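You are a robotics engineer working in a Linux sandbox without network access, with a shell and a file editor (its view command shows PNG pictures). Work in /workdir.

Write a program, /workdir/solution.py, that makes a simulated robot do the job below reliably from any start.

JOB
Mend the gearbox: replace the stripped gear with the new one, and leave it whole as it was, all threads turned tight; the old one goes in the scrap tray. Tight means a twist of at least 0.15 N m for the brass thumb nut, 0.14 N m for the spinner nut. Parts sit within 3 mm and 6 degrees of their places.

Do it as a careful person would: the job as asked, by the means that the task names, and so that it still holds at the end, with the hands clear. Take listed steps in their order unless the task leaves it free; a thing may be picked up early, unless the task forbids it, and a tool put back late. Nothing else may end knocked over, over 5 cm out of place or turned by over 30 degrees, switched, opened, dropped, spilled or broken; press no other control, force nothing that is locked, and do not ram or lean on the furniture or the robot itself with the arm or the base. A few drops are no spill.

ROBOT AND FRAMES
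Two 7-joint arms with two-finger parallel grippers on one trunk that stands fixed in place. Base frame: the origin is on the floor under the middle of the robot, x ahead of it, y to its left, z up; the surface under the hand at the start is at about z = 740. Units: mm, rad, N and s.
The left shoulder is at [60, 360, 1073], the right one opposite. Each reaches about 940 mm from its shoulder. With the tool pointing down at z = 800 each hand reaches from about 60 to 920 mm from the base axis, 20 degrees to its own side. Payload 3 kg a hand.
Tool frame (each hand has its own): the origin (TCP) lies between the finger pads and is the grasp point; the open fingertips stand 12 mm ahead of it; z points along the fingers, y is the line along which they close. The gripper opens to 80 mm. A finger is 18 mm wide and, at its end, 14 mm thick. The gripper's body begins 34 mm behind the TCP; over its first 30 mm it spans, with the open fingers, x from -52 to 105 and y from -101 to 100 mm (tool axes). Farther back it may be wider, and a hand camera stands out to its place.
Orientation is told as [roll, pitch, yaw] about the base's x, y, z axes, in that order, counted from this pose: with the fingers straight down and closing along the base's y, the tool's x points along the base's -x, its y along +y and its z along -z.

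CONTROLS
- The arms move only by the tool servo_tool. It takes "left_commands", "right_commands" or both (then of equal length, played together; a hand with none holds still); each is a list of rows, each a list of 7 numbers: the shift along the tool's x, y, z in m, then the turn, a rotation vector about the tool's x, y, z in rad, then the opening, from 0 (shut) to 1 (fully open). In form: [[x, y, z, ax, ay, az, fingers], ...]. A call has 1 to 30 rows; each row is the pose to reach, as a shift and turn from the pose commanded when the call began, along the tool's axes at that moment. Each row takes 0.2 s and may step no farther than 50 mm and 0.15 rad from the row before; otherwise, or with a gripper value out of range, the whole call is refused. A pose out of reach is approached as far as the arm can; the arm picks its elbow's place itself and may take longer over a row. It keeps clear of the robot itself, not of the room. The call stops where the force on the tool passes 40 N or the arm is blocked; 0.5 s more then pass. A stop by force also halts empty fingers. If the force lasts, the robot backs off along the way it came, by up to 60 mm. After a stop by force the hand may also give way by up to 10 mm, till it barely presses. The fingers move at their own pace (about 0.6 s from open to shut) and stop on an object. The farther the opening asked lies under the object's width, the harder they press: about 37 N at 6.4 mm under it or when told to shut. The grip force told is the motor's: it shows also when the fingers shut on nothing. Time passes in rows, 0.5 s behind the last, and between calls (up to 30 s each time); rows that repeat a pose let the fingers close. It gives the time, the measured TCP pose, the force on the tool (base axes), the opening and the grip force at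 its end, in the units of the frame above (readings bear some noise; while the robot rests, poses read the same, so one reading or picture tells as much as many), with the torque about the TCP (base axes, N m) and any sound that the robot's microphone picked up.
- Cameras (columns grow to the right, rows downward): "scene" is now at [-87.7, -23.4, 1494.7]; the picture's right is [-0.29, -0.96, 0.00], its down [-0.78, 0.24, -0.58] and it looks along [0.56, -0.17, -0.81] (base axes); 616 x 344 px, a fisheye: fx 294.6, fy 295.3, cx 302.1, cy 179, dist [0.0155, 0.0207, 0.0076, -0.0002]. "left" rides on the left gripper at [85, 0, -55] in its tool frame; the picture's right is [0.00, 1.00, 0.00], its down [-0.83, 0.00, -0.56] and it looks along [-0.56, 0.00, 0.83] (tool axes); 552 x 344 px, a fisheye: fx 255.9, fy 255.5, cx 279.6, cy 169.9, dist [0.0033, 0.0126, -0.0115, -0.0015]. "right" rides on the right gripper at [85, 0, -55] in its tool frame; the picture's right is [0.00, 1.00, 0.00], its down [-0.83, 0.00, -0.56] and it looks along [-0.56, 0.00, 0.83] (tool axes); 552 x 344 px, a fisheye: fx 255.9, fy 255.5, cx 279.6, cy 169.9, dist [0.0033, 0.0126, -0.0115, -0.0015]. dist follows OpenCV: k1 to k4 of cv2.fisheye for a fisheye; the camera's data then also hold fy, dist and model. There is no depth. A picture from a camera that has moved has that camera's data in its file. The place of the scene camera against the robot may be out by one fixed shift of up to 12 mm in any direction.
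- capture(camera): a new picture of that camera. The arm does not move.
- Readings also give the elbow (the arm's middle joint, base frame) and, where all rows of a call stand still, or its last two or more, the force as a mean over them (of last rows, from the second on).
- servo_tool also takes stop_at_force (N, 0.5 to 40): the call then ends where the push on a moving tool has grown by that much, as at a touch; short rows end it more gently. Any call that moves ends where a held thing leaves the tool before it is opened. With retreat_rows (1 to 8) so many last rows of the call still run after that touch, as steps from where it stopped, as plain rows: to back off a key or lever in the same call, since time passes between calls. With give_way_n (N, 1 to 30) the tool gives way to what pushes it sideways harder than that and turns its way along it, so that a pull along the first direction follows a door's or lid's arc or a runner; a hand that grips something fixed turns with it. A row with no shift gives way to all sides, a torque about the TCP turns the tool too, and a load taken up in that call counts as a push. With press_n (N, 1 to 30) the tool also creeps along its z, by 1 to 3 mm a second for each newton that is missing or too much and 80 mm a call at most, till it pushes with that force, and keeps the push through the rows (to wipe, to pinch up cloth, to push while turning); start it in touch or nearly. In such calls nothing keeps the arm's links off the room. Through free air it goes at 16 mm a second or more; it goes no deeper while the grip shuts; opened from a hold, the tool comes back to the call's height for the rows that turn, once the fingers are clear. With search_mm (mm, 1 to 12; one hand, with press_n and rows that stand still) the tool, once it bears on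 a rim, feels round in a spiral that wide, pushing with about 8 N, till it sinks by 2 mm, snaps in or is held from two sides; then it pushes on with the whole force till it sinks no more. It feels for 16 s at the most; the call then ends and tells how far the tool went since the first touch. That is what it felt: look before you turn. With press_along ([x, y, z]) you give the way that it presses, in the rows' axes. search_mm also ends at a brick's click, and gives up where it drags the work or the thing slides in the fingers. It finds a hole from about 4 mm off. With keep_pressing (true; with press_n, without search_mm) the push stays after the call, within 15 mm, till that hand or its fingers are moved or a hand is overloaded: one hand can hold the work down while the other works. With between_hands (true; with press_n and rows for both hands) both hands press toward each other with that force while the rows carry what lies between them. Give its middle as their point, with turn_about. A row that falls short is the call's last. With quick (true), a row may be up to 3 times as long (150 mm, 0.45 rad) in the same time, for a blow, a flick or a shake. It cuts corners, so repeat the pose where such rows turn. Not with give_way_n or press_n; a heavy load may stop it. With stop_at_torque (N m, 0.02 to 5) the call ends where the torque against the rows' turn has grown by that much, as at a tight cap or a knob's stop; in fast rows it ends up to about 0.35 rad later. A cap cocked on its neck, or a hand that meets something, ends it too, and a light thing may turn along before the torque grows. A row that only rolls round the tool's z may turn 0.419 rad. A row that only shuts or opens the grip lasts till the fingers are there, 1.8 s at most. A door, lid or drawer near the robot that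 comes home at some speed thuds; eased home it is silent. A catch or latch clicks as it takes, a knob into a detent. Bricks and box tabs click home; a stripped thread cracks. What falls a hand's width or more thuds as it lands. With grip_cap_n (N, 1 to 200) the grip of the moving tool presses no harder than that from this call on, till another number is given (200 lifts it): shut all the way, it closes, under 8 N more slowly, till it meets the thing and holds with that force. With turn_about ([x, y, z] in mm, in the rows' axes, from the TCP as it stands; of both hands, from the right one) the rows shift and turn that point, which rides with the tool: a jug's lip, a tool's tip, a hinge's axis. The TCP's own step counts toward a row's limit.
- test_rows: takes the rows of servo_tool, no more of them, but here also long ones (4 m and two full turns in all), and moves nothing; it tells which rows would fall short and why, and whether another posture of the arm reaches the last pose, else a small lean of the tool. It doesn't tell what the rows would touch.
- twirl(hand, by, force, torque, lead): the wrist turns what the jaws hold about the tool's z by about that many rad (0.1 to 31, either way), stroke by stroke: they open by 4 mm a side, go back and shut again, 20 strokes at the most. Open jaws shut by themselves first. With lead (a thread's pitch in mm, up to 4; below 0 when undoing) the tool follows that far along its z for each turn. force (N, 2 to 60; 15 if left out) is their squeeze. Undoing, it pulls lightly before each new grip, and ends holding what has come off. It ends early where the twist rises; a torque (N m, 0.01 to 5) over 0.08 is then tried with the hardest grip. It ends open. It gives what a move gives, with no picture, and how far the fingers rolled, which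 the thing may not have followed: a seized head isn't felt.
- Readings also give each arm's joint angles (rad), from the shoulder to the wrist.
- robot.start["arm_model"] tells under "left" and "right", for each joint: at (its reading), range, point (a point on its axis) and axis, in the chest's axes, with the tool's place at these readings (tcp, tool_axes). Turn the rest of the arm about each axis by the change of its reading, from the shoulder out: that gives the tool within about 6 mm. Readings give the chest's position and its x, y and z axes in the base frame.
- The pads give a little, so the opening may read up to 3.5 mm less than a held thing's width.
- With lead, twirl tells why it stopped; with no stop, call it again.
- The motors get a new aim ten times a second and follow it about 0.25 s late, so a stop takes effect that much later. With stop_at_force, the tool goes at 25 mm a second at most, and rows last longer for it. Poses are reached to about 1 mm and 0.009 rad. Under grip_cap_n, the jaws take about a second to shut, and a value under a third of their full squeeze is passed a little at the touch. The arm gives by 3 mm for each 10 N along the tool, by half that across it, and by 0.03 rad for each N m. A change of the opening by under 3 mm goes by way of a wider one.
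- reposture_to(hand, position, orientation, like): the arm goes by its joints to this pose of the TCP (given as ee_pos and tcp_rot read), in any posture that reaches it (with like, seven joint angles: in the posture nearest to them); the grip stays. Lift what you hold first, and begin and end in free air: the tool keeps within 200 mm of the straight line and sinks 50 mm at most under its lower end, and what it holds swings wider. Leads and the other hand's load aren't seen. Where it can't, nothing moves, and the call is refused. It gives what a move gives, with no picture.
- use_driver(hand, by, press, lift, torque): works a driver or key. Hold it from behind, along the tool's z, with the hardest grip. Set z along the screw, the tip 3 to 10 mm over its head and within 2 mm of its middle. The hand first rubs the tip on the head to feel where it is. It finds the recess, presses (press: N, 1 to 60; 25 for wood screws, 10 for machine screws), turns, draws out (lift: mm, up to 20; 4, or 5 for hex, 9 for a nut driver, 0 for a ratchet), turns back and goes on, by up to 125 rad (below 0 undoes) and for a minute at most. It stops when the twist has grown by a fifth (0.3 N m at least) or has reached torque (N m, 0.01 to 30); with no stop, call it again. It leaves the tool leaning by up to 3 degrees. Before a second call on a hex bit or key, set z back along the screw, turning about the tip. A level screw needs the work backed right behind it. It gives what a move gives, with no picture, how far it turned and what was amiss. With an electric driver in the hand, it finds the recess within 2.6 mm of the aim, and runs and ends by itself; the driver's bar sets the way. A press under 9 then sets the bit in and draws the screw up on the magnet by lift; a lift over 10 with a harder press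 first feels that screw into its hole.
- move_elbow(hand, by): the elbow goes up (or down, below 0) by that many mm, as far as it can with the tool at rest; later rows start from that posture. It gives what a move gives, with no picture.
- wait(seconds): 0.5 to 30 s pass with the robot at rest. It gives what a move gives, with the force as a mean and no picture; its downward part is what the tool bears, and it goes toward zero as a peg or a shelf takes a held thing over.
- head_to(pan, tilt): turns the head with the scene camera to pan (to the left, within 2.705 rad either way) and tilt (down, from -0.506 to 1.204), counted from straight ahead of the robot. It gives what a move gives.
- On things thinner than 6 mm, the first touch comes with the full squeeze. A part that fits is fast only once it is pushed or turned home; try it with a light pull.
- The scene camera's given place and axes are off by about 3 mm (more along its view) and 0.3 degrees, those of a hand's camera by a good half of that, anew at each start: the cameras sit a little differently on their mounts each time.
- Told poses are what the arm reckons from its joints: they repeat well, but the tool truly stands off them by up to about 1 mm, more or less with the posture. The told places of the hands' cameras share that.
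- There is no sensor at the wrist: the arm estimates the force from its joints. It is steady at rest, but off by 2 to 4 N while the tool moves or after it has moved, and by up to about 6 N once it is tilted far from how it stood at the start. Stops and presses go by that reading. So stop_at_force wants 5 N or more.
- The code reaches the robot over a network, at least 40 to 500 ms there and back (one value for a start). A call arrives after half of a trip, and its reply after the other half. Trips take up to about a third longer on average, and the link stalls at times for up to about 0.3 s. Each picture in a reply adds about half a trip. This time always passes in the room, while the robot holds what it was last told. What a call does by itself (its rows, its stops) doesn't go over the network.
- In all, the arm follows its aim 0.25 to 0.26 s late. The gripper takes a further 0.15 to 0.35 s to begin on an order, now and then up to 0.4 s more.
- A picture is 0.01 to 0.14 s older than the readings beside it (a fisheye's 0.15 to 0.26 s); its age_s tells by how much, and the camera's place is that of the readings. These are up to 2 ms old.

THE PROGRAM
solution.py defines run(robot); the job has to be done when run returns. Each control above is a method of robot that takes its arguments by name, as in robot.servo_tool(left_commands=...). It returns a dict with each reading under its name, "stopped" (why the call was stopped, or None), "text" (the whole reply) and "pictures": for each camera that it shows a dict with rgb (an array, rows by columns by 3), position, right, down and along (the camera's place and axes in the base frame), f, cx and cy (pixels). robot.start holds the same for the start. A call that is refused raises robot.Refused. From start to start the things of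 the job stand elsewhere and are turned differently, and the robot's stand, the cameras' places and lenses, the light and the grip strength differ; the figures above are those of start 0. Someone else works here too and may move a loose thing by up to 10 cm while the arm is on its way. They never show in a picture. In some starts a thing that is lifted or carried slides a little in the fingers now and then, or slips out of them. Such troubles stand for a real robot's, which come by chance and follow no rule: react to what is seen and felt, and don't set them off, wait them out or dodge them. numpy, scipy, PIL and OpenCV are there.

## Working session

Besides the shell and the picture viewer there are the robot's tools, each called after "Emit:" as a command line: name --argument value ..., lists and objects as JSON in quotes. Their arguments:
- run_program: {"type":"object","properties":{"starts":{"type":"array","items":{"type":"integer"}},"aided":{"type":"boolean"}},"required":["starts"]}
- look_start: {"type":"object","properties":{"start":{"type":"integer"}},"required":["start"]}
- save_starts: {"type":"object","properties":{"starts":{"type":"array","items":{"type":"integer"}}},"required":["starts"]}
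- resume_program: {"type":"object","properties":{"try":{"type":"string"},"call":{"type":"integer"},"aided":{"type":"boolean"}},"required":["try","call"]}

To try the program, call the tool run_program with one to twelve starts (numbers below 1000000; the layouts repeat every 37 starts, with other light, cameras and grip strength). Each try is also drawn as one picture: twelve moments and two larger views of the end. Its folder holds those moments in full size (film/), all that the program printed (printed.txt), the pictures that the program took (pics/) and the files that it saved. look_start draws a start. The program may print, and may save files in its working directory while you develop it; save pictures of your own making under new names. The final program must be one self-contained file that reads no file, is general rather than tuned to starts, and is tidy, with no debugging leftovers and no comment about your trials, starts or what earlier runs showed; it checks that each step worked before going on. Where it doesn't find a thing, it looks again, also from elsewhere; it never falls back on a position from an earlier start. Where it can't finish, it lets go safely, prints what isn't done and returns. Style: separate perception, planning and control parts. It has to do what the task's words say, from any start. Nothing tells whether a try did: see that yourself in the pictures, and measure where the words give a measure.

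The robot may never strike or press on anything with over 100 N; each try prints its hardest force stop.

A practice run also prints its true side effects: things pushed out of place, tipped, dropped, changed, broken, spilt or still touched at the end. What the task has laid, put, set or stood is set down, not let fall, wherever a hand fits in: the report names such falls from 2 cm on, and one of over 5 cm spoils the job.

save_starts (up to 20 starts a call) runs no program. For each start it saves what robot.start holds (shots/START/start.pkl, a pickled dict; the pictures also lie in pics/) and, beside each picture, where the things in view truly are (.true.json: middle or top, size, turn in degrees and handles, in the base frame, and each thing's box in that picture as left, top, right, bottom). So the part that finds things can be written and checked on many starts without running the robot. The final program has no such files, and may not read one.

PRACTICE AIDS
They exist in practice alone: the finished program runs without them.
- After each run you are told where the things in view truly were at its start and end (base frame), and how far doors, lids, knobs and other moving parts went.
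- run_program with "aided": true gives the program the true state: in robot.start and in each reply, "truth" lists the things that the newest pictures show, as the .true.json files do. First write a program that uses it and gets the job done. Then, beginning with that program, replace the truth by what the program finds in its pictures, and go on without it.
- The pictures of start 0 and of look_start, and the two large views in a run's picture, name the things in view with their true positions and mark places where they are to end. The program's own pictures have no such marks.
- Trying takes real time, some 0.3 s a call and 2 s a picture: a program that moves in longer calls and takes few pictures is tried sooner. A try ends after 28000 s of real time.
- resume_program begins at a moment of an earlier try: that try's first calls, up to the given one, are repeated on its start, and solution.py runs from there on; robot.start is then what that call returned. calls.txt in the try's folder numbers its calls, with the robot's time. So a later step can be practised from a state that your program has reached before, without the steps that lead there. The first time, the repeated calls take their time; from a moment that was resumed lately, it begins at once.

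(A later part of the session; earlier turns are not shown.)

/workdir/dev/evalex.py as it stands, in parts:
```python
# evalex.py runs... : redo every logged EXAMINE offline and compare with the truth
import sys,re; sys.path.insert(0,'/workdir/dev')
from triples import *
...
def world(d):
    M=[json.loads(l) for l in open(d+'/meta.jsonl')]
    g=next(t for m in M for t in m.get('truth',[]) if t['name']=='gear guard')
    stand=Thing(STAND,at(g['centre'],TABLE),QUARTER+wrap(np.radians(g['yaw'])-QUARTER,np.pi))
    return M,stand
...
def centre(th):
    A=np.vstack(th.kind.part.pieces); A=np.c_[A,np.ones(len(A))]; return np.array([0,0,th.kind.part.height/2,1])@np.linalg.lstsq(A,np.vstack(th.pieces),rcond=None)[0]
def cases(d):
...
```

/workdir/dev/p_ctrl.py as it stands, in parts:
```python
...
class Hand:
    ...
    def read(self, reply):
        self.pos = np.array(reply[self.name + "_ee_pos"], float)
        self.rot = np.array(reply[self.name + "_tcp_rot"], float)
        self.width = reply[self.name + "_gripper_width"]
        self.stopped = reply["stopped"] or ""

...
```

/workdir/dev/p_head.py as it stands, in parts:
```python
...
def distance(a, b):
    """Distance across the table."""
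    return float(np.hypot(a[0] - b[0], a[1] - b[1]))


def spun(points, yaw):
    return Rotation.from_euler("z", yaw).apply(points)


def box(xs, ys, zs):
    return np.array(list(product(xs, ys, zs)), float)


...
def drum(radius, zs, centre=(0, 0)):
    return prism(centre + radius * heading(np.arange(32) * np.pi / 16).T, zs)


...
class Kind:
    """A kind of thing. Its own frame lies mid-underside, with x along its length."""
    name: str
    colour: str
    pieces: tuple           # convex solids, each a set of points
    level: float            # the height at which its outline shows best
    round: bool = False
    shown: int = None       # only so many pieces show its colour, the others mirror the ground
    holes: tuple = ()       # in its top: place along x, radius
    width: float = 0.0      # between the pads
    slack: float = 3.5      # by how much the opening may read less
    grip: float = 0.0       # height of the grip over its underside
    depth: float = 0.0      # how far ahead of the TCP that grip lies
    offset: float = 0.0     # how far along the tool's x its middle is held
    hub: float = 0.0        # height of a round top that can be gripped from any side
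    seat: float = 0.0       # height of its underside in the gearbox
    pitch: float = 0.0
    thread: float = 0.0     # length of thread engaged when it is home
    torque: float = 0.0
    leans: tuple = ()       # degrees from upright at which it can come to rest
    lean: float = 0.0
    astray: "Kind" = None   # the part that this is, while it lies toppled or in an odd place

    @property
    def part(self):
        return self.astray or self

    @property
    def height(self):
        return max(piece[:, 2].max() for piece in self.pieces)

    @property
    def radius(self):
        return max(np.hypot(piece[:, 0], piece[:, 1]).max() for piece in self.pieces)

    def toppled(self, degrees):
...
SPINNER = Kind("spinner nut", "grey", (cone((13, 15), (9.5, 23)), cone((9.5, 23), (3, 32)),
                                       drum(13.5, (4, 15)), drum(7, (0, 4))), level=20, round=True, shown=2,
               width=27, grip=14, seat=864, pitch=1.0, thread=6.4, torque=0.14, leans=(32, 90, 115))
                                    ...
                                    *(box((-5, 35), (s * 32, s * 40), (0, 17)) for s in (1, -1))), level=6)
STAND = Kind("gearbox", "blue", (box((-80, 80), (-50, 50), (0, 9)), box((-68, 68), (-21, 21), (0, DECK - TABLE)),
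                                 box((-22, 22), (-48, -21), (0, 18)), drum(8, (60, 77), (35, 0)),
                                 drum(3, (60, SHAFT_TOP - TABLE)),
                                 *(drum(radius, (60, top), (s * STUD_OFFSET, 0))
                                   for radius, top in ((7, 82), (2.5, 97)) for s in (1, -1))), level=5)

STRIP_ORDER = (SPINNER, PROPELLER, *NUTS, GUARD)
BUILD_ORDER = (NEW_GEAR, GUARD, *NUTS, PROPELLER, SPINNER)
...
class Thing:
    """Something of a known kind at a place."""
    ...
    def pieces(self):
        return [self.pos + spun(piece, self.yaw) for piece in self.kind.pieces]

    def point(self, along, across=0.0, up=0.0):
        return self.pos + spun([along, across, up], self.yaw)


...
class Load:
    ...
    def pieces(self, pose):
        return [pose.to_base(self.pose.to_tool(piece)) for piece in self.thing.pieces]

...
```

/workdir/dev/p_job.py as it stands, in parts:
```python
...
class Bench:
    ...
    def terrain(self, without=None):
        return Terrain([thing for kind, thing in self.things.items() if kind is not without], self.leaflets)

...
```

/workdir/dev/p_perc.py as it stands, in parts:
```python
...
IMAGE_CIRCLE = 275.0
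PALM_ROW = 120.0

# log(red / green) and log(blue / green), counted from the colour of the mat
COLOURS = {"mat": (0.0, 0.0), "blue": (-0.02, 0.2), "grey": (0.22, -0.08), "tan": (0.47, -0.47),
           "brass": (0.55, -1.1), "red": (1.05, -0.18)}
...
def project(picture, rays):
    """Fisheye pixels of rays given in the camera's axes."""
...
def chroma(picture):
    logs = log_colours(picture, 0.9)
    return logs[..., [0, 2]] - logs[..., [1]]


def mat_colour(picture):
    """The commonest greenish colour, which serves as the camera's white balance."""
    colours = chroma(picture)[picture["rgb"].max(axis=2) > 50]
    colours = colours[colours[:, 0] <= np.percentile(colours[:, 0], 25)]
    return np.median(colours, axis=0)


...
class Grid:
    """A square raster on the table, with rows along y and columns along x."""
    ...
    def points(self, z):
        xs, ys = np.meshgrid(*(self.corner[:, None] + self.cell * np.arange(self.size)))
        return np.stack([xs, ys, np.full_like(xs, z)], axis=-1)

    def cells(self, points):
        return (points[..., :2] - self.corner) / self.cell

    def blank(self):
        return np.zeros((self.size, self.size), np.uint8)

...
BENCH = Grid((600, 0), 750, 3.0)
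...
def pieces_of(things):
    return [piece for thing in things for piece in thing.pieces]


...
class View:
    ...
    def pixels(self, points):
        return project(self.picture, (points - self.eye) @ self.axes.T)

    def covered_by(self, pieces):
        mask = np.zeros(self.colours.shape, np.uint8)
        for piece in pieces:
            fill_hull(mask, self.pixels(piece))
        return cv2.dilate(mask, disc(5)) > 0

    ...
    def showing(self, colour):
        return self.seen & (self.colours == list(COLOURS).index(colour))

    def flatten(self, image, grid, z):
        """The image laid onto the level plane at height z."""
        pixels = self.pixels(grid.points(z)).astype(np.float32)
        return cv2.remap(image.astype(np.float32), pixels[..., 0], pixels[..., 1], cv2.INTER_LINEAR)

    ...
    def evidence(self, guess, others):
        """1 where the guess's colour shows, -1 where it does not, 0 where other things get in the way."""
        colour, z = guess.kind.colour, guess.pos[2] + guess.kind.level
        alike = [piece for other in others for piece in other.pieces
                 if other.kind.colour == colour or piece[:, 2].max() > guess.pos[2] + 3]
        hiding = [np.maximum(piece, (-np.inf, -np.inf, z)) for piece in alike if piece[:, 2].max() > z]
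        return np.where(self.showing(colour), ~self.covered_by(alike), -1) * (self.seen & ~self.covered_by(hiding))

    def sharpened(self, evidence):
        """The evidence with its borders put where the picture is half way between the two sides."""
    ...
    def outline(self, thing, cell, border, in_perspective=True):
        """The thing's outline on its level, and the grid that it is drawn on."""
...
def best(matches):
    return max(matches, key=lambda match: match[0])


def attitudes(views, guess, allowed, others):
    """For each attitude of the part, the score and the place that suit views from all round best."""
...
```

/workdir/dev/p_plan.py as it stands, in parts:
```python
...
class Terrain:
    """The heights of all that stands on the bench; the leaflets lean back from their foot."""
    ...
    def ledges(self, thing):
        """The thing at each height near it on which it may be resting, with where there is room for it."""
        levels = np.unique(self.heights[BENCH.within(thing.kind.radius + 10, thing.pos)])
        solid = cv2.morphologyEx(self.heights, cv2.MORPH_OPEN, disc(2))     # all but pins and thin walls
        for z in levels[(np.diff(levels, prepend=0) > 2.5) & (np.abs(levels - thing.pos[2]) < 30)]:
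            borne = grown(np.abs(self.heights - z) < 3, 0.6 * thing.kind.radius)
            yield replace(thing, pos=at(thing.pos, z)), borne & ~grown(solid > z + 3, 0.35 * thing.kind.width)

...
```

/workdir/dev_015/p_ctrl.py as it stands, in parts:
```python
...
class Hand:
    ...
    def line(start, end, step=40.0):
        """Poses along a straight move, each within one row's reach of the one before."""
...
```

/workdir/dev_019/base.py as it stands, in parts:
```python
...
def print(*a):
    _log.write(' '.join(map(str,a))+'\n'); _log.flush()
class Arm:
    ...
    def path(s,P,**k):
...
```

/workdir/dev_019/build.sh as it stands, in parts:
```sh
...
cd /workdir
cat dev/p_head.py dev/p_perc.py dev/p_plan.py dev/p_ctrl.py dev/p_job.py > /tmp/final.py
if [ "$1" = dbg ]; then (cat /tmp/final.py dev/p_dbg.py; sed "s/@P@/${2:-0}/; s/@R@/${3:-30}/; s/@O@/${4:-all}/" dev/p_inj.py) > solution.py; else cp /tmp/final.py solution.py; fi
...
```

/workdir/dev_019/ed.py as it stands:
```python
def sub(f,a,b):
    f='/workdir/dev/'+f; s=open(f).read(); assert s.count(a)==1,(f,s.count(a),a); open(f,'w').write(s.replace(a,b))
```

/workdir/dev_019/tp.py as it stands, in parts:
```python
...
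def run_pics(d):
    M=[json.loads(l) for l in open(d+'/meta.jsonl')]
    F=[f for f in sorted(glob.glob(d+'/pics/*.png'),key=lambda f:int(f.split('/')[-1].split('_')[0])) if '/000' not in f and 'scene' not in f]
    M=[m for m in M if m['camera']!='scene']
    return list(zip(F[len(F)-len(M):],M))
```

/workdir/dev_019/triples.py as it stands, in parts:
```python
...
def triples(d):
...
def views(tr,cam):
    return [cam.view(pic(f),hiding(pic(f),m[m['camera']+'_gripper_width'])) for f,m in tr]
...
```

```bash
cd /workdir; cat > /tmp/t21.py <<'E'
import sys; sys.path.insert(0,'/workdir/dev')
from evalex import *
def att(views, guess, allowed, others, wpos):
    part, cell = guess.kind, max(0.6, guess.kind.radius / 40)
    evidence = [view.sharpened(view.evidence(guess, others)) for view in views]
    def match(thing, reach, turns):
        grid = Grid(thing.pos, reach + part.radius + 1.3 * part.height, cell)
        flats = [view.flatten(image, grid, thing.pos[2] + part.level) for view, image in zip(views, evidence)]
        places = grid.points(thing.pos[2])
        within = grid.within(reach, thing.pos) & BENCH.read(allowed, places)
        for turn in (0,) if thing.kind.round else np.radians(turns):
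            turned = replace(thing, yaw=thing.yaw + turn)
            whole=replace(turned,kind=replace(turned.kind,shown=None))
            scores=np.where(within, 0, -np.inf)
            for view, flat in zip(views, flats):
                scores=scores+cv2.filter2D(np.minimum(flat,0)+(1-wpos)*np.maximum(flat,0), -1, view.outline(turned, cell, cell)[0].astype(np.float32))+wpos*cv2.filter2D(np.maximum(flat,0), -1, view.outline(whole, cell, cell)[0].astype(np.float32))
            yield scores.max(), replace(turned, pos=places.reshape(-1, 3)[scores.argmax()])
    for kind in (part, *map(part.toppled, part.leans)):
        _, thing = best(match(replace(guess, kind=kind), 30, range(0, 360, 15) if kind.lean else (-10, 0, 10)))
        yield best(match(thing, 6, range(-9, 10, 3)))
for d in sys.argv[1:]:
    for i,l,part,g,me,rest,tr,cam in cases(d):
        if part is not SPINNER or distance(me['centre'],g)>30: continue
        guess=Thing(part,g,0); terrain=Terrain(rest,BENCH.blank())
        others=[t for t in rest if t.kind.width or t.kind is STAND]
        V=views(tr,cam)
        for w in (0,1):
            R=sorted([m for gu,al in terrain.ledges(guess) for m in att(V,gu,al,others,w)],key=lambda m:-m[0])[:3]
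            print(d[5:],i,w,me['centre'],me['tilt'],[(int(s),int(round(np.degrees(t.kind.lean))),int(t.pos[2]),round(distance(centre(t),me['centre']),1)) for s,t in R if s>-1e9],flush=True)
E
(python3 /tmp/t21.py runs/019_start{0,1,3,4,6,7,9} > /tmp/ex_a.txt 2>&1 &) ; python3 /tmp/t21.py runs/019_start{10,11,14,15,16} > /tmp/ex_b.txt 2>&1; sleep 10; cat /tmp/ex_[ab].txt
```

```text
019_start0 0 0 [669.0, 157.0, 751.0] 115 [(2516, 32, 740, 1.5), (2245, 0, 740, 2.4), (2156, 115, 740, 0.1)]
019_start0 0 1 [669.0, 157.0, 751.0] 115 [(2701, 32, 740, 2.5), (2469, 0, 740, 2.4), (2156, 115, 740, 0.1)]
019_start0 1 0 [585.0, 196.0, 751.0] 114 [(4500, 115, 740, 1.9), (4081, 90, 740, 1.4), (3893, 0, 740, 4.2)]
019_start0 1 1 [585.0, 196.0, 751.0] 114 [(4682, 0, 740, 4.2), (4500, 115, 740, 1.9), (4081, 90, 740, 1.4)]
019_start1 0 0 [627.0, 338.0, 751.0] 115 [(4568, 115, 740, 2.1), (4231, 90, 740, 1.9), (3870, 0, 740, 3.6)]
019_start1 0 1 [627.0, 338.0, 751.0] 115 [(4714, 0, 740, 3.8), (4568, 115, 740, 2.1), (4231, 90, 740, 1.9)]
019_start1 1 0 [621.0, 254.0, 751.0] 115 [(5007, 115, 740, 2.2), (4571, 90, 740, 1.8), (4277, 0, 740, 4.4)]
019_start1 1 1 [621.0, 254.0, 751.0] 115 [(5100, 0, 740, 4.4), (5007, 115, 740, 2.2), (4571, 90, 740, 1.8)]
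019_start1 2 0 [601.0, 334.0, 756.0] 0 [(3341, 0, 740, 1.4), (2777, 32, 740, 2.6), (2719, 115, 740, 2.4)]
019_start1 2 1 [601.0, 334.0, 756.0] 0 [(3675, 0, 740, 0.8), (3423, 32, 740, 1.1), (2719, 115, 740, 2.4)]
019_start1 3 0 [602.0, 342.0, 756.0] 0 [(3509, 0, 740, 1.1), (2857, 32, 740, 2.4), (2736, 115, 740, 3.0)]
019_start1 3 1 [602.0, 342.0, 756.0] 0 [(3806, 0, 740, 0.8), (3468, 32, 740, 1.1), (2736, 115, 740, 3.0)]
019_start7 0 0 [612.0, 149.0, 756.0] 0 [(3612, 0, 740, 0.5), (3121, 32, 740, 1.5), (2883, 115, 740, 2.4)]
019_start7 0 1 [612.0, 149.0, 756.0] 0 [(3920, 0, 740, 0.5), (3786, 32, 740, 1.8), (2883, 115, 740, 2.4)]
019_start9 0 0 [615.0, 120.0, 756.0] 0 [(3089, 0, 740, 0.4), (2700, 32, 740, 0.1), (2302, 115, 740, 2.1)]
019_start9 0 1 [615.0, 120.0, 756.0] 0 [(3324, 0, 740, 0.4), (3095, 32, 740, 0.6), (2302, 115, 740, 2.1)]
019_start9 4 0 [615.0, 120.0, 756.0] 0 [(2964, 0, 740, 1.2), (2641, 32, 740, 0.7), (1963, 115, 740, 2.2)]
019_start9 4 1 [615.0, 120.0, 756.0] 0 [(3106, 0, 740, 1.2), (2922, 32, 740, 0.9), (1963, 115, 740, 2.2)]
019_start10 0 0 [684.0, 249.0, 756.0] 0 [(3164, 90, 749, 9.3), (3109, 115, 749, 11.2), (2259, 32, 749, 13.6)]
019_start10 0 1 [684.0, 249.0, 756.0] 0 [(3164, 90, 749, 9.3), (3109, 115, 749, 11.2), (3108, 32, 749, 14.3)]
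019_start10 6 0 [684.0, 249.0, 756.0] 0 [(3198, 90, 749, 9.6), (3090, 115, 749, 11.5), (2264, 32, 749, 14.4)]
019_start10 6 1 [684.0, 249.0, 756.0] 0 [(3198, 90, 749, 9.6), (3096, 32, 749, 14.0), (3090, 115, 749, 11.5)]
019_start10 14 0 [684.0, 249.0, 756.0] 0 []
019_start10 14 1 [684.0, 249.0, 756.0] 0 []
019_start10 32 0 [684.0, 249.0, 756.0] 0 [(3105, 90, 749, 10.9), (2999, 115, 749, 12.2), (2203, 32, 749, 15.1)]
019_start10 32 1 [684.0, 249.0, 756.0] 0 [(3105, 90, 749, 10.9), (3025, 32, 749, 15.3), (2999, 115, 749, 12.2)]
019_start10 36 0 [684.0, 249.0, 756.0] 0 [(1377, 0, 740, 1.4), (1029, 32, 740, 1.5), (999, 90, 740, 7.3)]
019_start10 36 1 [684.0, 249.0, 756.0] 0 [(1573, 0, 740, 1.5), (1430, 32, 740, 2.6), (999, 90, 740, 7.3)]
019_start11 0 0 [624.0, 465.0, 765.0] 0 [(3053, 0, 749, 1.1), (2685, 32, 749, 1.4), (2120, 115, 749, 3.0)]
019_start11 0 1 [624.0, 465.0, 765.0] 0 [(3243, 0, 749, 1.1), (2991, 32, 749, 2.0), (2120, 115, 749, 3.0)]
019_start14 0 0 [627.0, 416.0, 765.0] 0 [(2810, 0, 749, 3.2), (2615, 32, 749, 2.9), (1602, 115, 749, 4.6)]
019_start14 0 1 [627.0, 416.0, 765.0] 0 [(2893, 0, 749, 2.6), (2788, 32, 749, 3.4), (1602, 115, 749, 4.6)]
019_start15 5 0 [624.0, 512.0, 765.0] 0 [(3103, 0, 749, 2.3), (2760, 32, 749, 2.7), (2134, 115, 749, 4.4)]
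019_start15 5 1 [624.0, 512.0, 765.0] 0 [(3263, 0, 749, 1.7), (3051, 32, 749, 2.3), (2134, 115, 749, 4.4)]
```

```bash
cd /workdir; cat > /tmp/t22.py <<'E'
import sys; sys.path.insert(0,'/workdir/dev')
from evalex import *
ims=[]
for d,i in (('runs/019_start10',0),('runs/019_start16',12),('runs/019_start0',0)):
    M,stand=world(d); tr,cam,pts=triples(d)[i]
    for v in views(tr,cam)[:2]:
        g=Grid(stand.pos,110,0.5)
        im=v.flatten(v.picture['rgb'][...,::-1],g,749).astype(np.uint8).copy()
        for p in stand.pieces[:3]:
            cv2.polylines(im,[cv2.convexHull(np.round(g.cells(p)).astype(np.int32))],True,(0,255,0),1)
        for k in range(-100,101,10):
            cv2.line(im,(220+2*k,0),(220+2*k,6+6*(k%50==0)),(0,255,255),1); cv2.line(im,(0,220+2*k),(6+6*(k%50==0),220+2*k),(0,255,255),1)
        ims.append(im)
cv2.imwrite('v/a.png',np.vstack([np.hstack(ims[0::2]),np.hstack(ims[1::2])]))
E
python3 /tmp/t22.py
```

```text
(no output)
```

View /workdir/v/a.png

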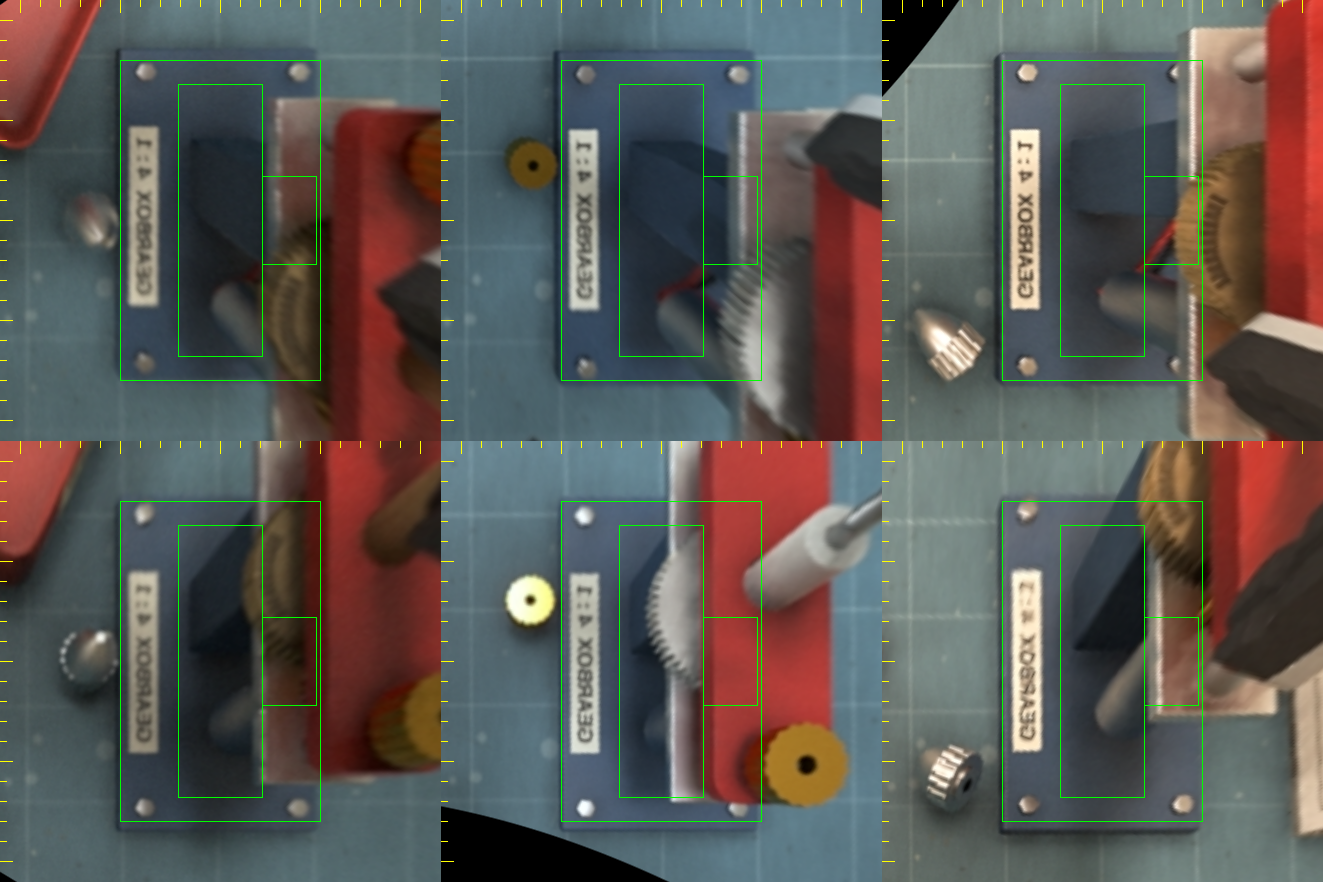

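```bash
cd /workdir; cat > /tmp/ed3.py <<'E'
import sys; sys.path.insert(0,'/workdir/dev')
from ed import sub
sub('p_head.py','''    holes: tuple = ()       # in its top: place along x, radius
''','''    marks: tuple = ()       # flat patches of another colour
    holes: tuple = ()       # in its top: place along x, radius
''')
sub('p_head.py','box((-80, 80), (-50, 50), (0, 9))','box((-85, 85), (-50, 50), (0, 9))')
sub('p_head.py','''for s in (1, -1))), level=5)

STRIP''','''for s in (1, -1))), level=5,
             marks=(box((-45, 45), (31, 46), (9,)), *(drum(5, (11,), xy) for xy in product((-73, 73), (-38, 38)))))

STRIP''')
sub('p_head.py','''    def point(self, along''','''    @property
    def marks(self):
        return [self.pos + spun(mark, self.yaw) for mark in self.kind.marks]

    def point(self, along''')
sub('p_perc.py','''        hiding = [np.maximum''','''        alike += [mark for other in others for mark in other.marks]
        hiding = [np.maximum''')
E
python3 /tmp/ed3.py; python3 dev/evalex.py runs/019_start{10,0,16} | grep -v '^ok' | cut -c1-170
```

```text
BAD  019_start10 1 spinner nut false was False None | lk 0.81 lean 0 [684. 249. 756.] z 740.0 | true [684.0, 249.0, 756.0] 0
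BAD  019_start10 2 spinner nut false was False None | lk 0.88 lean 0 [683. 246. 756.] z 740.0 | true [684.0, 249.0, 756.0] 0
BAD  019_start10 5 spinner nut false was False None | lk 0.87 lean 0 [685. 247. 756.] z 740.0 | true [684.0, 249.0, 756.0] 0
BAD  019_start10 7 spinner nut false was False None | lk 0.50 lean 115 [688. 251. 761.] z 749.0 | true [684.0, 249.0, 756.0] 0
BAD  019_start10 11 spinner nut false was False None | lk 0.58 lean 32 [675. 242. 757.] z 740.0 | true [684.0, 249.0, 756.0] 0
BAD  019_start10 14 spinner nut real was False None | lk 0.24 lean 32 [677. 210. 828.] z 811.0 | true [684.0, 249.0, 756.0] 0
BAD  019_start0 0 spinner nut real was True 32 | lk 0.88 lean 32 [669. 158. 757.] z 740.0 | true [669.0, 157.0, 751.0] 115
BAD  019_start16 12 second thumb nut real was True 90 | lk 0.75 lean 90 [682.  70. 752.] z 740.0 | true [684.0, 70.0, 747.0] 0
BAD  019_start16 15 propeller real was True 0 | lk 0.80 lean 0 [672.  99. 745.] z 740.0 | true [672.0, 100.0, 745.0] 180
BAD  019_start16 16 propeller real was True 0 | lk 0.84 lean 0 [665.  99. 745.] z 740.0 | true [665.0, 99.0, 745.0] 180
BAD  019_start16 17 propeller real was True 0 | lk 0.83 lean 0 [654.  98. 745.] z 740.0 | true [654.0, 99.0, 745.0] 180
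```

```bash
cd /workdir; cat > dev/overlay.py <<'E'
# overlay.py run:index ... : crops of examine triples with the recognised outline
import sys; sys.path.insert(0,'/workdir/dev')
from evalex import *
rows=[]
for a in sys.argv[1:]:
    d,i=a.split(':'); i,l,part,g,me,rest,tr,cam=list(cases('runs/'+d))[int(i)]
    guess=Thing(part,g,np.radians(me['yaw']+4)*(not part.round)); terrain=Terrain(rest,BENCH.blank())
    others=[t for t in rest if t.kind.width or t.kind is STAND]
    V=views(tr,cam)
    R=sorted([m for gu,al in terrain.ledges(guess) for m in attitudes(V,gu,al,others)],key=lambda m:-m[0])[:4]
    print(a,me['centre'],me['tilt'],[(int(s),int(round(np.degrees(t.kind.lean))),int(t.pos[2]),round(distance(centre(t),me['centre']),1)) for s,t in R if s>-1e9])
    th=R[0][1]; row=[]
    for v in V:
        u=np.clip(v.pixels(np.array(me['centre'],float)).round().astype(int),0,(551,343)); R_=40 if part.radius<20 else 120; S=120//R_
        a=v.picture['rgb'][...,::-1]; e=v.sharpened(v.evidence(replace(guess,pos=th.pos),others)); b=np.repeat(((e+1)*127).astype(np.uint8)[...,None],3,2)
        for k,im in enumerate((a,b)):
            im=cv2.copyMakeBorder(np.ascontiguousarray(im),150,150,150,150,cv2.BORDER_CONSTANT)
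            cr=cv2.resize(im[u[1]-R_+150:u[1]+R_+150,u[0]-R_+150:u[0]+R_+150],None,fx=S,fy=S,interpolation=cv2.INTER_NEAREST if k else cv2.INTER_CUBIC)
            if k:
                for p in th.pieces:
                    h=cv2.convexHull(((v.pixels(p)-u+R_+0.5)*S).astype(np.float32)); cv2.polylines(cr,[np.round(h).astype(np.int32)],True,(0,200,0),1,cv2.LINE_AA)
            row.append(cr)
    rows.append(np.hstack(row))
cv2.imwrite('/workdir/v/a.png',np.vstack(rows))
E
python3 dev/overlay.py 019_start0:0 019_start16:12 019_start16:15 019_start1:17
```

```text
019_start0:0 [669.0, 157.0, 751.0] 115 [(2516, 32, 740, 1.5), (2245, 0, 740, 2.4), (2160, 115, 740, 0.1), (2145, 90, 740, 1.6)]
019_start16:12 [684.0, 70.0, 747.0] 0 [(428, 90, 740, 2.1), (162, 52, 740, 1.7), (-69, 180, 740, 2.0), (-104, 0, 740, 0.8)]
019_start16:15 [672.0, 100.0, 745.0] 180 [(862, 0, 740, 0.9), (564, 0, 749, 4.1)]
019_start1:17 [717.0, 263.0, 766.0] 90 [(-1778, 0, 749, 9.0), (-3156, 0, 740, 148.3)]
```

View /workdir/v/a.png

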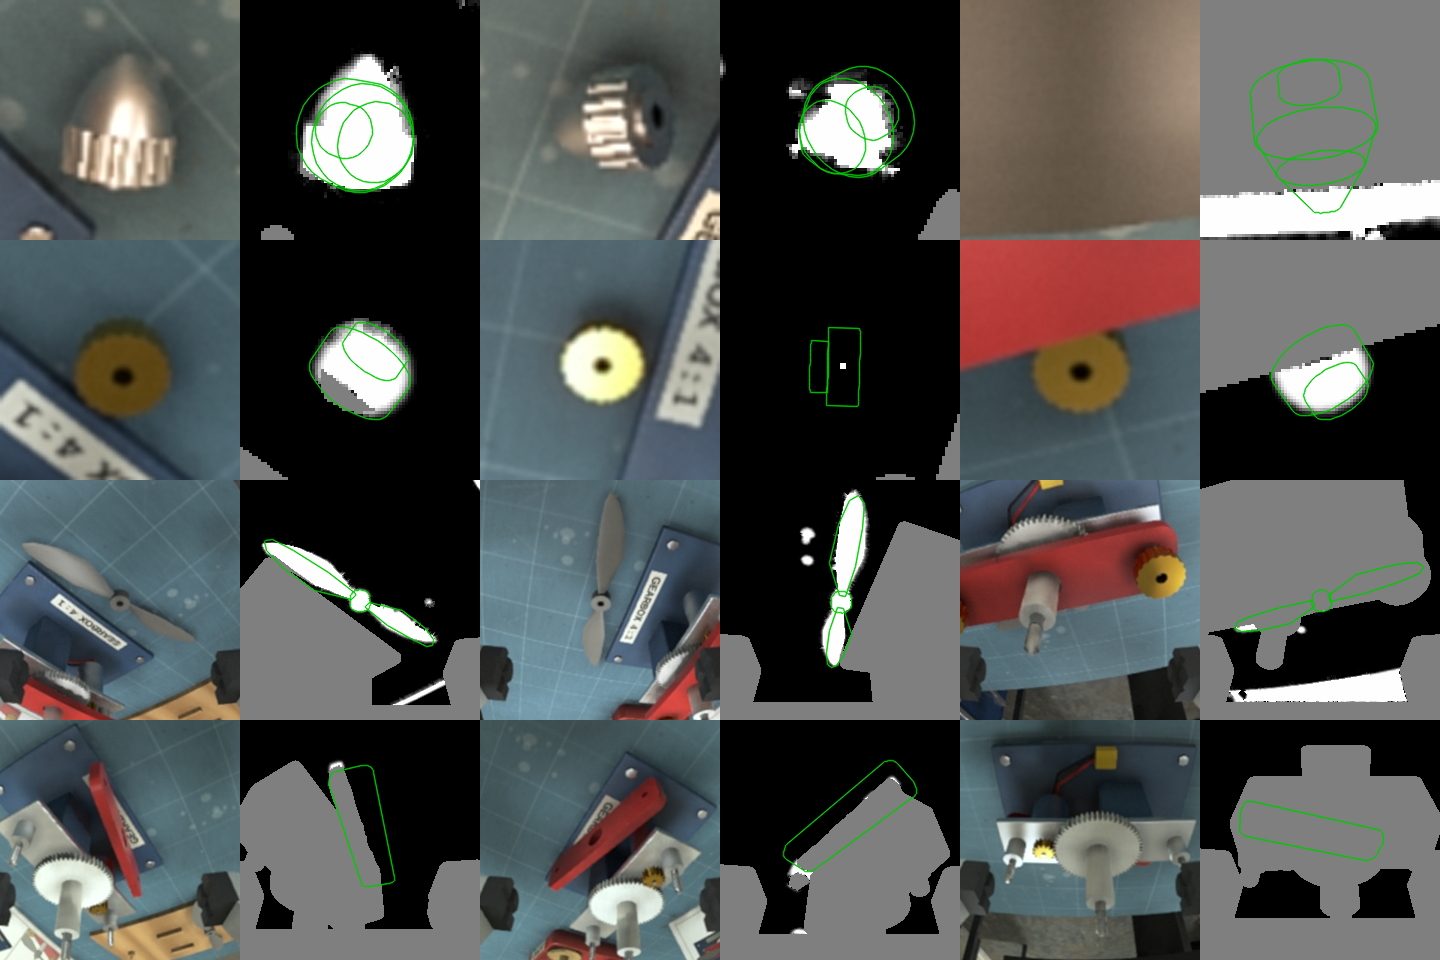

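```bash
cd /workdir; cat > /tmp/t23.py <<'E'
import sys; sys.path.insert(0,'/workdir/dev')
from evalex import *
# colour classes on the tops of upright nuts, over many pictures
out=[]
for d in sorted(glob.glob('runs/01[89]_*')):
    cams={}
    for f,m in run_pics(d):
        p=None
        if m['camera'] not in cams: cams[m['camera']]=mat_colour(pic(f))
        if not ({'examine','pick_up'}&set(m['by'])): continue
        for t in m.get('truth',[]):
            if 'thumb' in t['name'] and t['tilt'] in (0,180) and distance(t['centre'],m[m['camera']+'_ee_pos'])<60 and t['centre'][2]<770:
                p=p or pic(f); A=np.array([p['right'],p['down'],p['along']])
                pts=np.array(t['centre'])+drum(7,(7,)); u=project(p,(pts-p['position'])@A.T).round().astype(int)
                if u.min()<0 or u[:,0].max()>551 or u[:,1].max()>300: continue
                c=np.median(chroma(p)[u[:,1],u[:,0]],axis=0)-cams[m['camera']]; rgb=np.median(p['rgb'][u[:,1],u[:,0]],axis=0)
                k=list(COLOURS)[np.square(c-np.array(list(COLOURS.values()))).sum(1).argmin()]
                out.append(k)
                if k!='brass': print(d[5:],f.split('/')[-1],rgb,c,k,cams[m['camera']])
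print(len(out),out.count('brass'))
E
python3 /tmp/t23.py
```

```text
019_start14 228_left.png [77.5 93.  90.5] [ 0.02 -0.01] mat [-0.19 -0.01]
019_start16 269_left.png [234.  247.  202.5] [ 0.21 -0.29] grey [-0.26  0.09]
019_start16 719_left.png [253. 255. 199.] [ 0.26 -0.34] tan [-0.26  0.09]
208 205
```

```bash
cd /workdir; cat > /tmp/ed4.py <<'E'
import sys; sys.path.insert(0,'/workdir/dev')
from ed import sub
sub('p_perc.py','''        """1 where the guess's colour shows, -1 where it does not, 0 where other things get in the way."""
        colour, z = guess.kind.colour, guess.pos[2] + guess.kind.level
        alike = [piece for other in others for piece in other.pieces
                 if other.kind.colour == colour or piece[:, 2].max() > guess.pos[2] + 3]
        alike += [mark for other in others for mark in other.marks]
        hiding = [np.maximum(piece, (-np.inf, -np.inf, z)) for piece in alike if piece[:, 2].max() > z]
        return np.where(self.showing(colour), ~self.covered_by(alike), -1) * (self.seen & ~self.covered_by(hiding))
''','''        """1 where the guess's colour shows, -1 where it does not, 0 where glare or other things leave it open."""
        colour, pieces, z = guess.kind.colour, pieces_of(others), guess.pos[2] + guess.kind.level
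        alike = pieces_of(other for other in others if other.kind.colour == colour)
        if colour != "red":     # the other colours are easily mistaken
            alike += [piece for piece in pieces if piece[:, 2].max() > guess.pos[2] + 3]
            alike += [mark for other in others for mark in other.marks]
        hiding = [np.maximum(piece, (-np.inf, -np.inf, z)) for piece in pieces if piece[:, 2].max() > z]
        clear = self.seen & ~self.covered_by(hiding) & (self.picture["rgb"][..., 1] < GLARE)
        return np.where(self.showing(colour), ~self.covered_by(alike), -1 * clear)
''')
sub('p_perc.py','PALM_ROW = 120.0\n','PALM_ROW = 120.0\nGLARE = 238\n')
E
python3 /tmp/ed4.py; (python3 dev/evalex.py runs/019_start{0,1,3,4,6,7} > /tmp/ex_a.txt 2>&1 &) ; python3 dev/evalex.py runs/019_start{9,10,11,14,15,16} > /tmp/ex_b.txt 2>&1; sleep 10; cat /tmp/ex_[ab].txt | wc -l; cat /tmp/ex_[ab].txt | grep -v '^ok' | cut -c1-170; cat /tmp/t4.py | head -50
```

```text
141
BAD  019_start0 0 spinner nut real was True 32 | lk 0.89 lean 32 [669. 158. 757.] z 740.0 | true [669.0, 157.0, 751.0] 115
BAD  019_start1 17 guard real was False None | lk 0.26 lean 0 [715. 272. 753.] z 749.0 | true [717.0, 263.0, 766.0] 90
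BAD  019_start1 18 guard real was False None | lk 0.21 lean 0 [715. 272. 811.] z 807.0 | true [717.0, 263.0, 766.0] 90
BAD  019_start1 19 guard real was False None | lk 0.22 lean 0 [714. 272. 811.] z 807.0 | true [717.0, 263.0, 766.0] 90
BAD  019_start10 1 spinner nut false was False None | lk 0.81 lean 0 [684. 249. 756.] z 740.0 | true [684.0, 249.0, 756.0] 0
BAD  019_start10 2 spinner nut false was False None | lk 0.88 lean 0 [683. 246. 756.] z 740.0 | true [684.0, 249.0, 756.0] 0
BAD  019_start10 5 spinner nut false was False None | lk 0.87 lean 0 [685. 247. 756.] z 740.0 | true [684.0, 249.0, 756.0] 0
BAD  019_start10 7 spinner nut false was False None | lk 0.50 lean 115 [688. 251. 761.] z 749.0 | true [684.0, 249.0, 756.0] 0
BAD  019_start10 11 spinner nut false was False None | lk 0.58 lean 32 [675. 242. 757.] z 740.0 | true [684.0, 249.0, 756.0] 0
BAD  019_start10 14 spinner nut real was False None | lk 0.24 lean 32 [677. 210. 828.] z 811.0 | true [684.0, 249.0, 756.0] 0
BAD  019_start16 12 second thumb nut real was True 90 | lk 0.78 lean 90 [682.  70. 752.] z 740.0 | true [684.0, 70.0, 747.0] 0
BAD  019_start16 15 propeller real was True 0 | lk 0.80 lean 0 [672.  99. 745.] z 740.0 | true [672.0, 100.0, 745.0] 180
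BAD  019_start16 16 propeller real was True 0 | lk 0.84 lean 0 [665.  99. 745.] z 740.0 | true [665.0, 99.0, 745.0] 180
BAD  019_start16 17 propeller real was True 0 | lk 0.83 lean 0 [654.  98. 745.] z 740.0 | true [654.0, 99.0, 745.0] 180
exec(open('/workdir/dev/tp.py').read())
from multiprocessing import Pool
cv2.setNumThreads(1)
L,R=Arm(1,(60,360,1073)),Arm(-1,(60,-360,1073))
class H:
    def __init__(s,arm,v): s.arm=arm; s.v=v
    def travel(s,*a): pass
    def look(s): return s.v
def f(i):
    V=[]; t0=time.time()
    for h in('left','right'):
        p=pic(f'shots/{i}/pics/000_{h}'); V.append(Camera(p,80).view(p,hiding(p,80)))
    b=Bench([H(L,V[0]),H(R,V[1])]); b.survey(); things=b.things; ter=b.terrain; t1=time.time()
    holds=[Hold(a,p,backwards=k) for p in TILTS for k in (False,True) for a in (L,R)]
    nm=lambda h: None if h is None else ('L' if h.arm is L else 'R')+'%d'%round(np.degrees(h.pitch))+'c'*h.centred
    ok=[]; rows=[]
    for part in STRIP_ORDER:
        s=things.pop(part); s=replace(s,yaw=L.easy_yaw(s))
        slot=plan_slot(Hold(L),part,things[BOARD],ter()); ok.append('-' if slot is None else '%d'%(slot.pos[2]-740))
        p0=grip_pose(s,s.yaw+1.5*part.round); g=plan_grip(Hold(L),slot,ter())
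        path=plan_carry(L,Load(s,p0),p0,g,things[STAND],ter()); rows.append((len(path),int(path[0].pos[2]-part.grip),int(path[-1].pos[2]-part.grip)))
        if i==0: print(part.name,[int(p.pos[2]-part.grip) for p in path])
        things[part]=slot
    t2=time.time()
    wanted=[h for h in holds if not h.backwards and plan_tray_place(h,OLD_GEAR,things[TRAY],ter(OLD_GEAR))]; t3=time.time()
    extra=[]
    if wanted and 'L0' not in map(nm,wanted):
        th=plan_free_place(OLD_GEAR,[Hold(L),Hold(L,centred=True),wanted[0]],things[STAND].pos,b.mat,ter()); extra.append(('oldvia',th.pos[:2]))
    things[OLD_GEAR]=plan_tray_place(wanted[0],OLD_GEAR,things[TRAY],ter(OLD_GEAR))
    hold=plan_hold([Hold(L,centred=True)]+holds,things[NEW_GEAR],ter(NEW_GEAR))
    if nm(hold)!='L0c':
        th=plan_free_place(NEW_GEAR,[hold,Hold(L,centred=True)],things[NEW_GEAR].pos,b.mat,ter()); extra.append(('via',th.pos[:2]))
    t4=time.time()
    for part in STRIP_ORDER[::-1]:
        ok.append('+' if plan_grip(Hold(L,centred=part.round),things[part],ter(part)) else '-'); things[part]=seated(part,things[STAND])
    return f"{i} gb{things[STAND].pos[:2].round()} gear{things[NEW_GEAR].pos[:2].round()} {nm(hold)} tray{things[TRAY].pos[:2].round()} {[nm(h) for h in wanted][:2]} {extra} {' '.join(ok)} t {t1-t0:.1f} {t2-t1:.1f} {t3-t2:.1f} {t4-t3:.1f} leaf {b.leaflets.sum()}".replace('array','')
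for r in Pool(2).map(f,range(27)): print(r)
```

```bash
cd /workdir; python3 dev/overlay.py 019_start16:12 019_start1:17; python3 /tmp/t4.py 2>&1 | cut -c1-200
```

```text
019_start16:12 [684.0, 70.0, 747.0] 0 [(1149, 90, 740, 1.5), (1069, 52, 740, 1.0), (829, 0, 740, 0.8), (782, 180, 740, 1.4)]
019_start1:17 [717.0, 263.0, 766.0] 90 [(215, 0, 749, 9.0), (-3148, 0, 740, 148.3)]
spinner nut [884, 884, 884, 884, 870, 838, 828, 794, 794, 794, 794, 792, 789, 789, 789, 789, 789, 789, 789]
propeller [884, 884, 884, 884, 855, 839, 839, 807, 807, 807, 807, 807, 807, 789, 789, 789, 789, 789]
first thumb nut [845, 845, 845, 845, 837, 837, 837, 794, 794, 791, 789, 789, 789, 789, 789, 789, 789, 789, 789]
second thumb nut [845, 845, 845, 845, 835, 802, 798, 794, 794, 794, 794, 794, 794, 791, 789, 789, 789, 789, 789]
guard [884, 884, 884, 884, 846, 841, 841, 819, 831, 831, 831, 802, 802, 790, 790, 790, 790, 790]
0 gb[746. 102.] gear[607.  89.] L0c tray[ 702. -137.] ['L0', 'R0'] [] 9 9 9 9 17 + + + + + t 4.0 0.4 0.6 0.1 leaf 18837
1 gb[746. 247.] gear[669. 100.] L0c tray[809.  -6.] ['L-10', 'R-10'] [('oldvia', ([600., 255.]))] 9 9 9 9 17 + + + + + t 4.0 0.4 0.5 0.2 leaf 15857
2 gb[746. 299.] gear[645. 245.] L0c tray[809.  46.] ['L0', 'L-10'] [] 9 9 9 9 17 + + + + + t 4.0 0.3 0.6 0.1 leaf 15038
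3 gb[747.  99.] gear[647. 175.] L0c tray[ 810. -156.] ['R0', 'R-10'] [('oldvia', ([615., -45.]))] 9 9 9 9 17 + + + + + t 4.0 0.4 0.7 0.1 leaf 10391
4 gb[747. 201.] gear[685. -98.] L0c tray[808. -56.] ['R0', 'R-10'] [('oldvia', ([615.,  75.]))] 9 9 9 9 17 + + + + + t 3.9 0.4 0.6 0.1 leaf 16440
5 gb[748.  99.] gear[618.  11.] L0c tray[ 812. -156.] ['R0', 'R-10'] [('oldvia', ([660., -90.]))] 9 9 9 9 17 + + + + + t 4.1 0.4 0.7 0.1 leaf 13812
6 gb[748. 151.] gear[601. -21.] L0c tray[734. -67.] ['L0', 'R0'] [] 9 9 9 9 17 + + + + + t 3.9 0.3 0.6 0.1 leaf 14094
7 gb[745. 144.] gear[624.  93.] L0c tray[ 808. -105.] ['R0', 'R-10'] [('oldvia', ([645., -30.]))] 9 9 9 9 17 + + + + + t 4.0 0.3 0.6 0.2 leaf 14135
8 gb[746. 145.] gear[857.  79.] L17 tray[715. -88.] ['L0', 'R0'] [('via', ([600.,  30.]))] 9 9 9 9 17 + + + + + t 3.9 0.3 0.6 0.1 leaf 11057
9 gb[745.  94.] gear[639. 214.] L0c tray[ 746. -104.] ['R0', 'L-10'] [('oldvia', ([600., -15.]))] 9 9 9 9 17 + + + + + t 3.7 0.3 0.6 0.1 leaf 10163
10 gb[744. 247.] gear[761. -36.] R0 tray[628. 121.] ['L0', 'R0'] [('via', ([660., -75.]))] 9 9 9 9 17 + + + + + t 3.6 0.3 0.6 0.1 leaf 14515
11 gb[745. 200.] gear[616. 183.] L0c tray[810. -54.] ['R0', 'R-10'] [('oldvia', ([615.,  60.]))] 9 9 9 9 17 + + + + + t 3.7 0.3 0.6 0.1 leaf 15087
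12 gb[794.  93.] gear[ 683. -160.] R0 tray[ 859. -157.] ['R-10', 'R10'] [('oldvia', ([660., -45.])), ('via', ([660., -45.]))] 9 9 9 9 17 + + + + + t 3.8 0.3 0.7 0.2 leaf 12005
13 gb[795.  94.] gear[654.  17.] L0c tray[ 703. -192.] ['R0', 'L-10'] [('oldvia', ([645., 120.]))] 9 9 9 9 17 + + + + + t 3.6 0.3 0.6 0.5 leaf 15690
14 gb[746. 146.] gear[647. -52.] L0c tray[ 808. -108.] ['R0', 'R-10'] [('oldvia', ([600., 105.]))] 9 9 9 9 17 + + + + + t 3.5 0.3 0.6 0.5 leaf 12137
15 gb[749. 249.] gear[657.  -5.] L0c tray[815. -13.] ['L-10', 'R-10'] [('oldvia', ([615., 120.]))] 9 9 9 9 17 + + + + + t 3.8 0.3 0.5 0.1 leaf 14608
16 gb[747.  98.] gear[650. -36.] L0c tray[ 814. -155.] ['R0', 'R-10'] [('oldvia', ([615., 150.]))] 9 9 9 9 17 + + + + + t 4.0 0.4 0.7 0.3 leaf 11279
17 gb[793. 194.] gear[642.  32.] L0c tray[857. -57.] ['R-14', 'R14'] [('oldvia', ([675., -75.]))] 9 9 9 9 17 + + + + + t 4.0 0.3 0.7 1.4 leaf 14090
18 gb[744. 152.] gear[600.  36.] L0c tray[740. -51.] ['L0', 'R0'] [] 9 9 9 9 17 + + + + + t 3.9 0.3 0.6 0.1 leaf 12077
19 gb[747.  99.] gear[672. 213.] L0c tray[ 813. -156.] ['R0', 'R-10'] [('oldvia', ([615., -30.]))] 9 9 9 9 17 + + + + + t 3.9 0.3 0.7 0.1 leaf 16169
20 gb[744. 201.] gear[616. -60.] L0c tray[809. -56.] ['R0', 'R-10'] [('oldvia', ([615.,  60.]))] 9 9 9 9 17 + + + + + t 4.0 0.4 0.6 0.2 leaf 12581
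21 gb[743.  97.] gear[685. -51.] L0c tray[ 806. -155.] ['R0', 'R-10'] [('oldvia', ([600., 150.]))] 9 9 9 9 17 + + + + + t 4.1 0.4 0.7 0.2 leaf 10108
22 gb[744. 251.] gear[637. 166.] L0c tray[811.  -6.] ['L-10', 'R-10'] [('oldvia', ([660.,  60.]))] 9 9 9 9 17 + + + + + t 4.0 0.4 0.5 0.1 leaf 16565
23 gb[794. 200.] gear[740.  15.] L0c tray[856. -58.] ['R-14', 'R14'] [('oldvia', ([660.,  90.]))] 9 9 9 9 17 + + + + + t 3.8 0.4 0.7 0.4 leaf 15893
24 gb[748. 193.] gear[668.  83.] L0 tray[811. -57.] ['R0', 'R-10'] [('oldvia', ([660., -30.])), ('via', ([615., -15.]))] 9 9 9 9 17 + + + + + t 4.0 0.3 0.5 0.8 leaf 18187
25 gb[747. 151.] gear[621. -73.] L0c tray[786. -31.] ['R0', 'L-10'] [('oldvia', ([600.,  90.]))] 9 9 9 9 17 + + + + + t 3.4 0.3 0.5 0.1 leaf 12127
26 gb[796. 147.] gear[686.  56.] L0c tray[ 864. -103.] ['R-10', 'R10'] [('oldvia', ([690., -60.]))] 9 9 9 9 17 + + + + + t 3.5 0.3 0.6 0.4 leaf 5396
```

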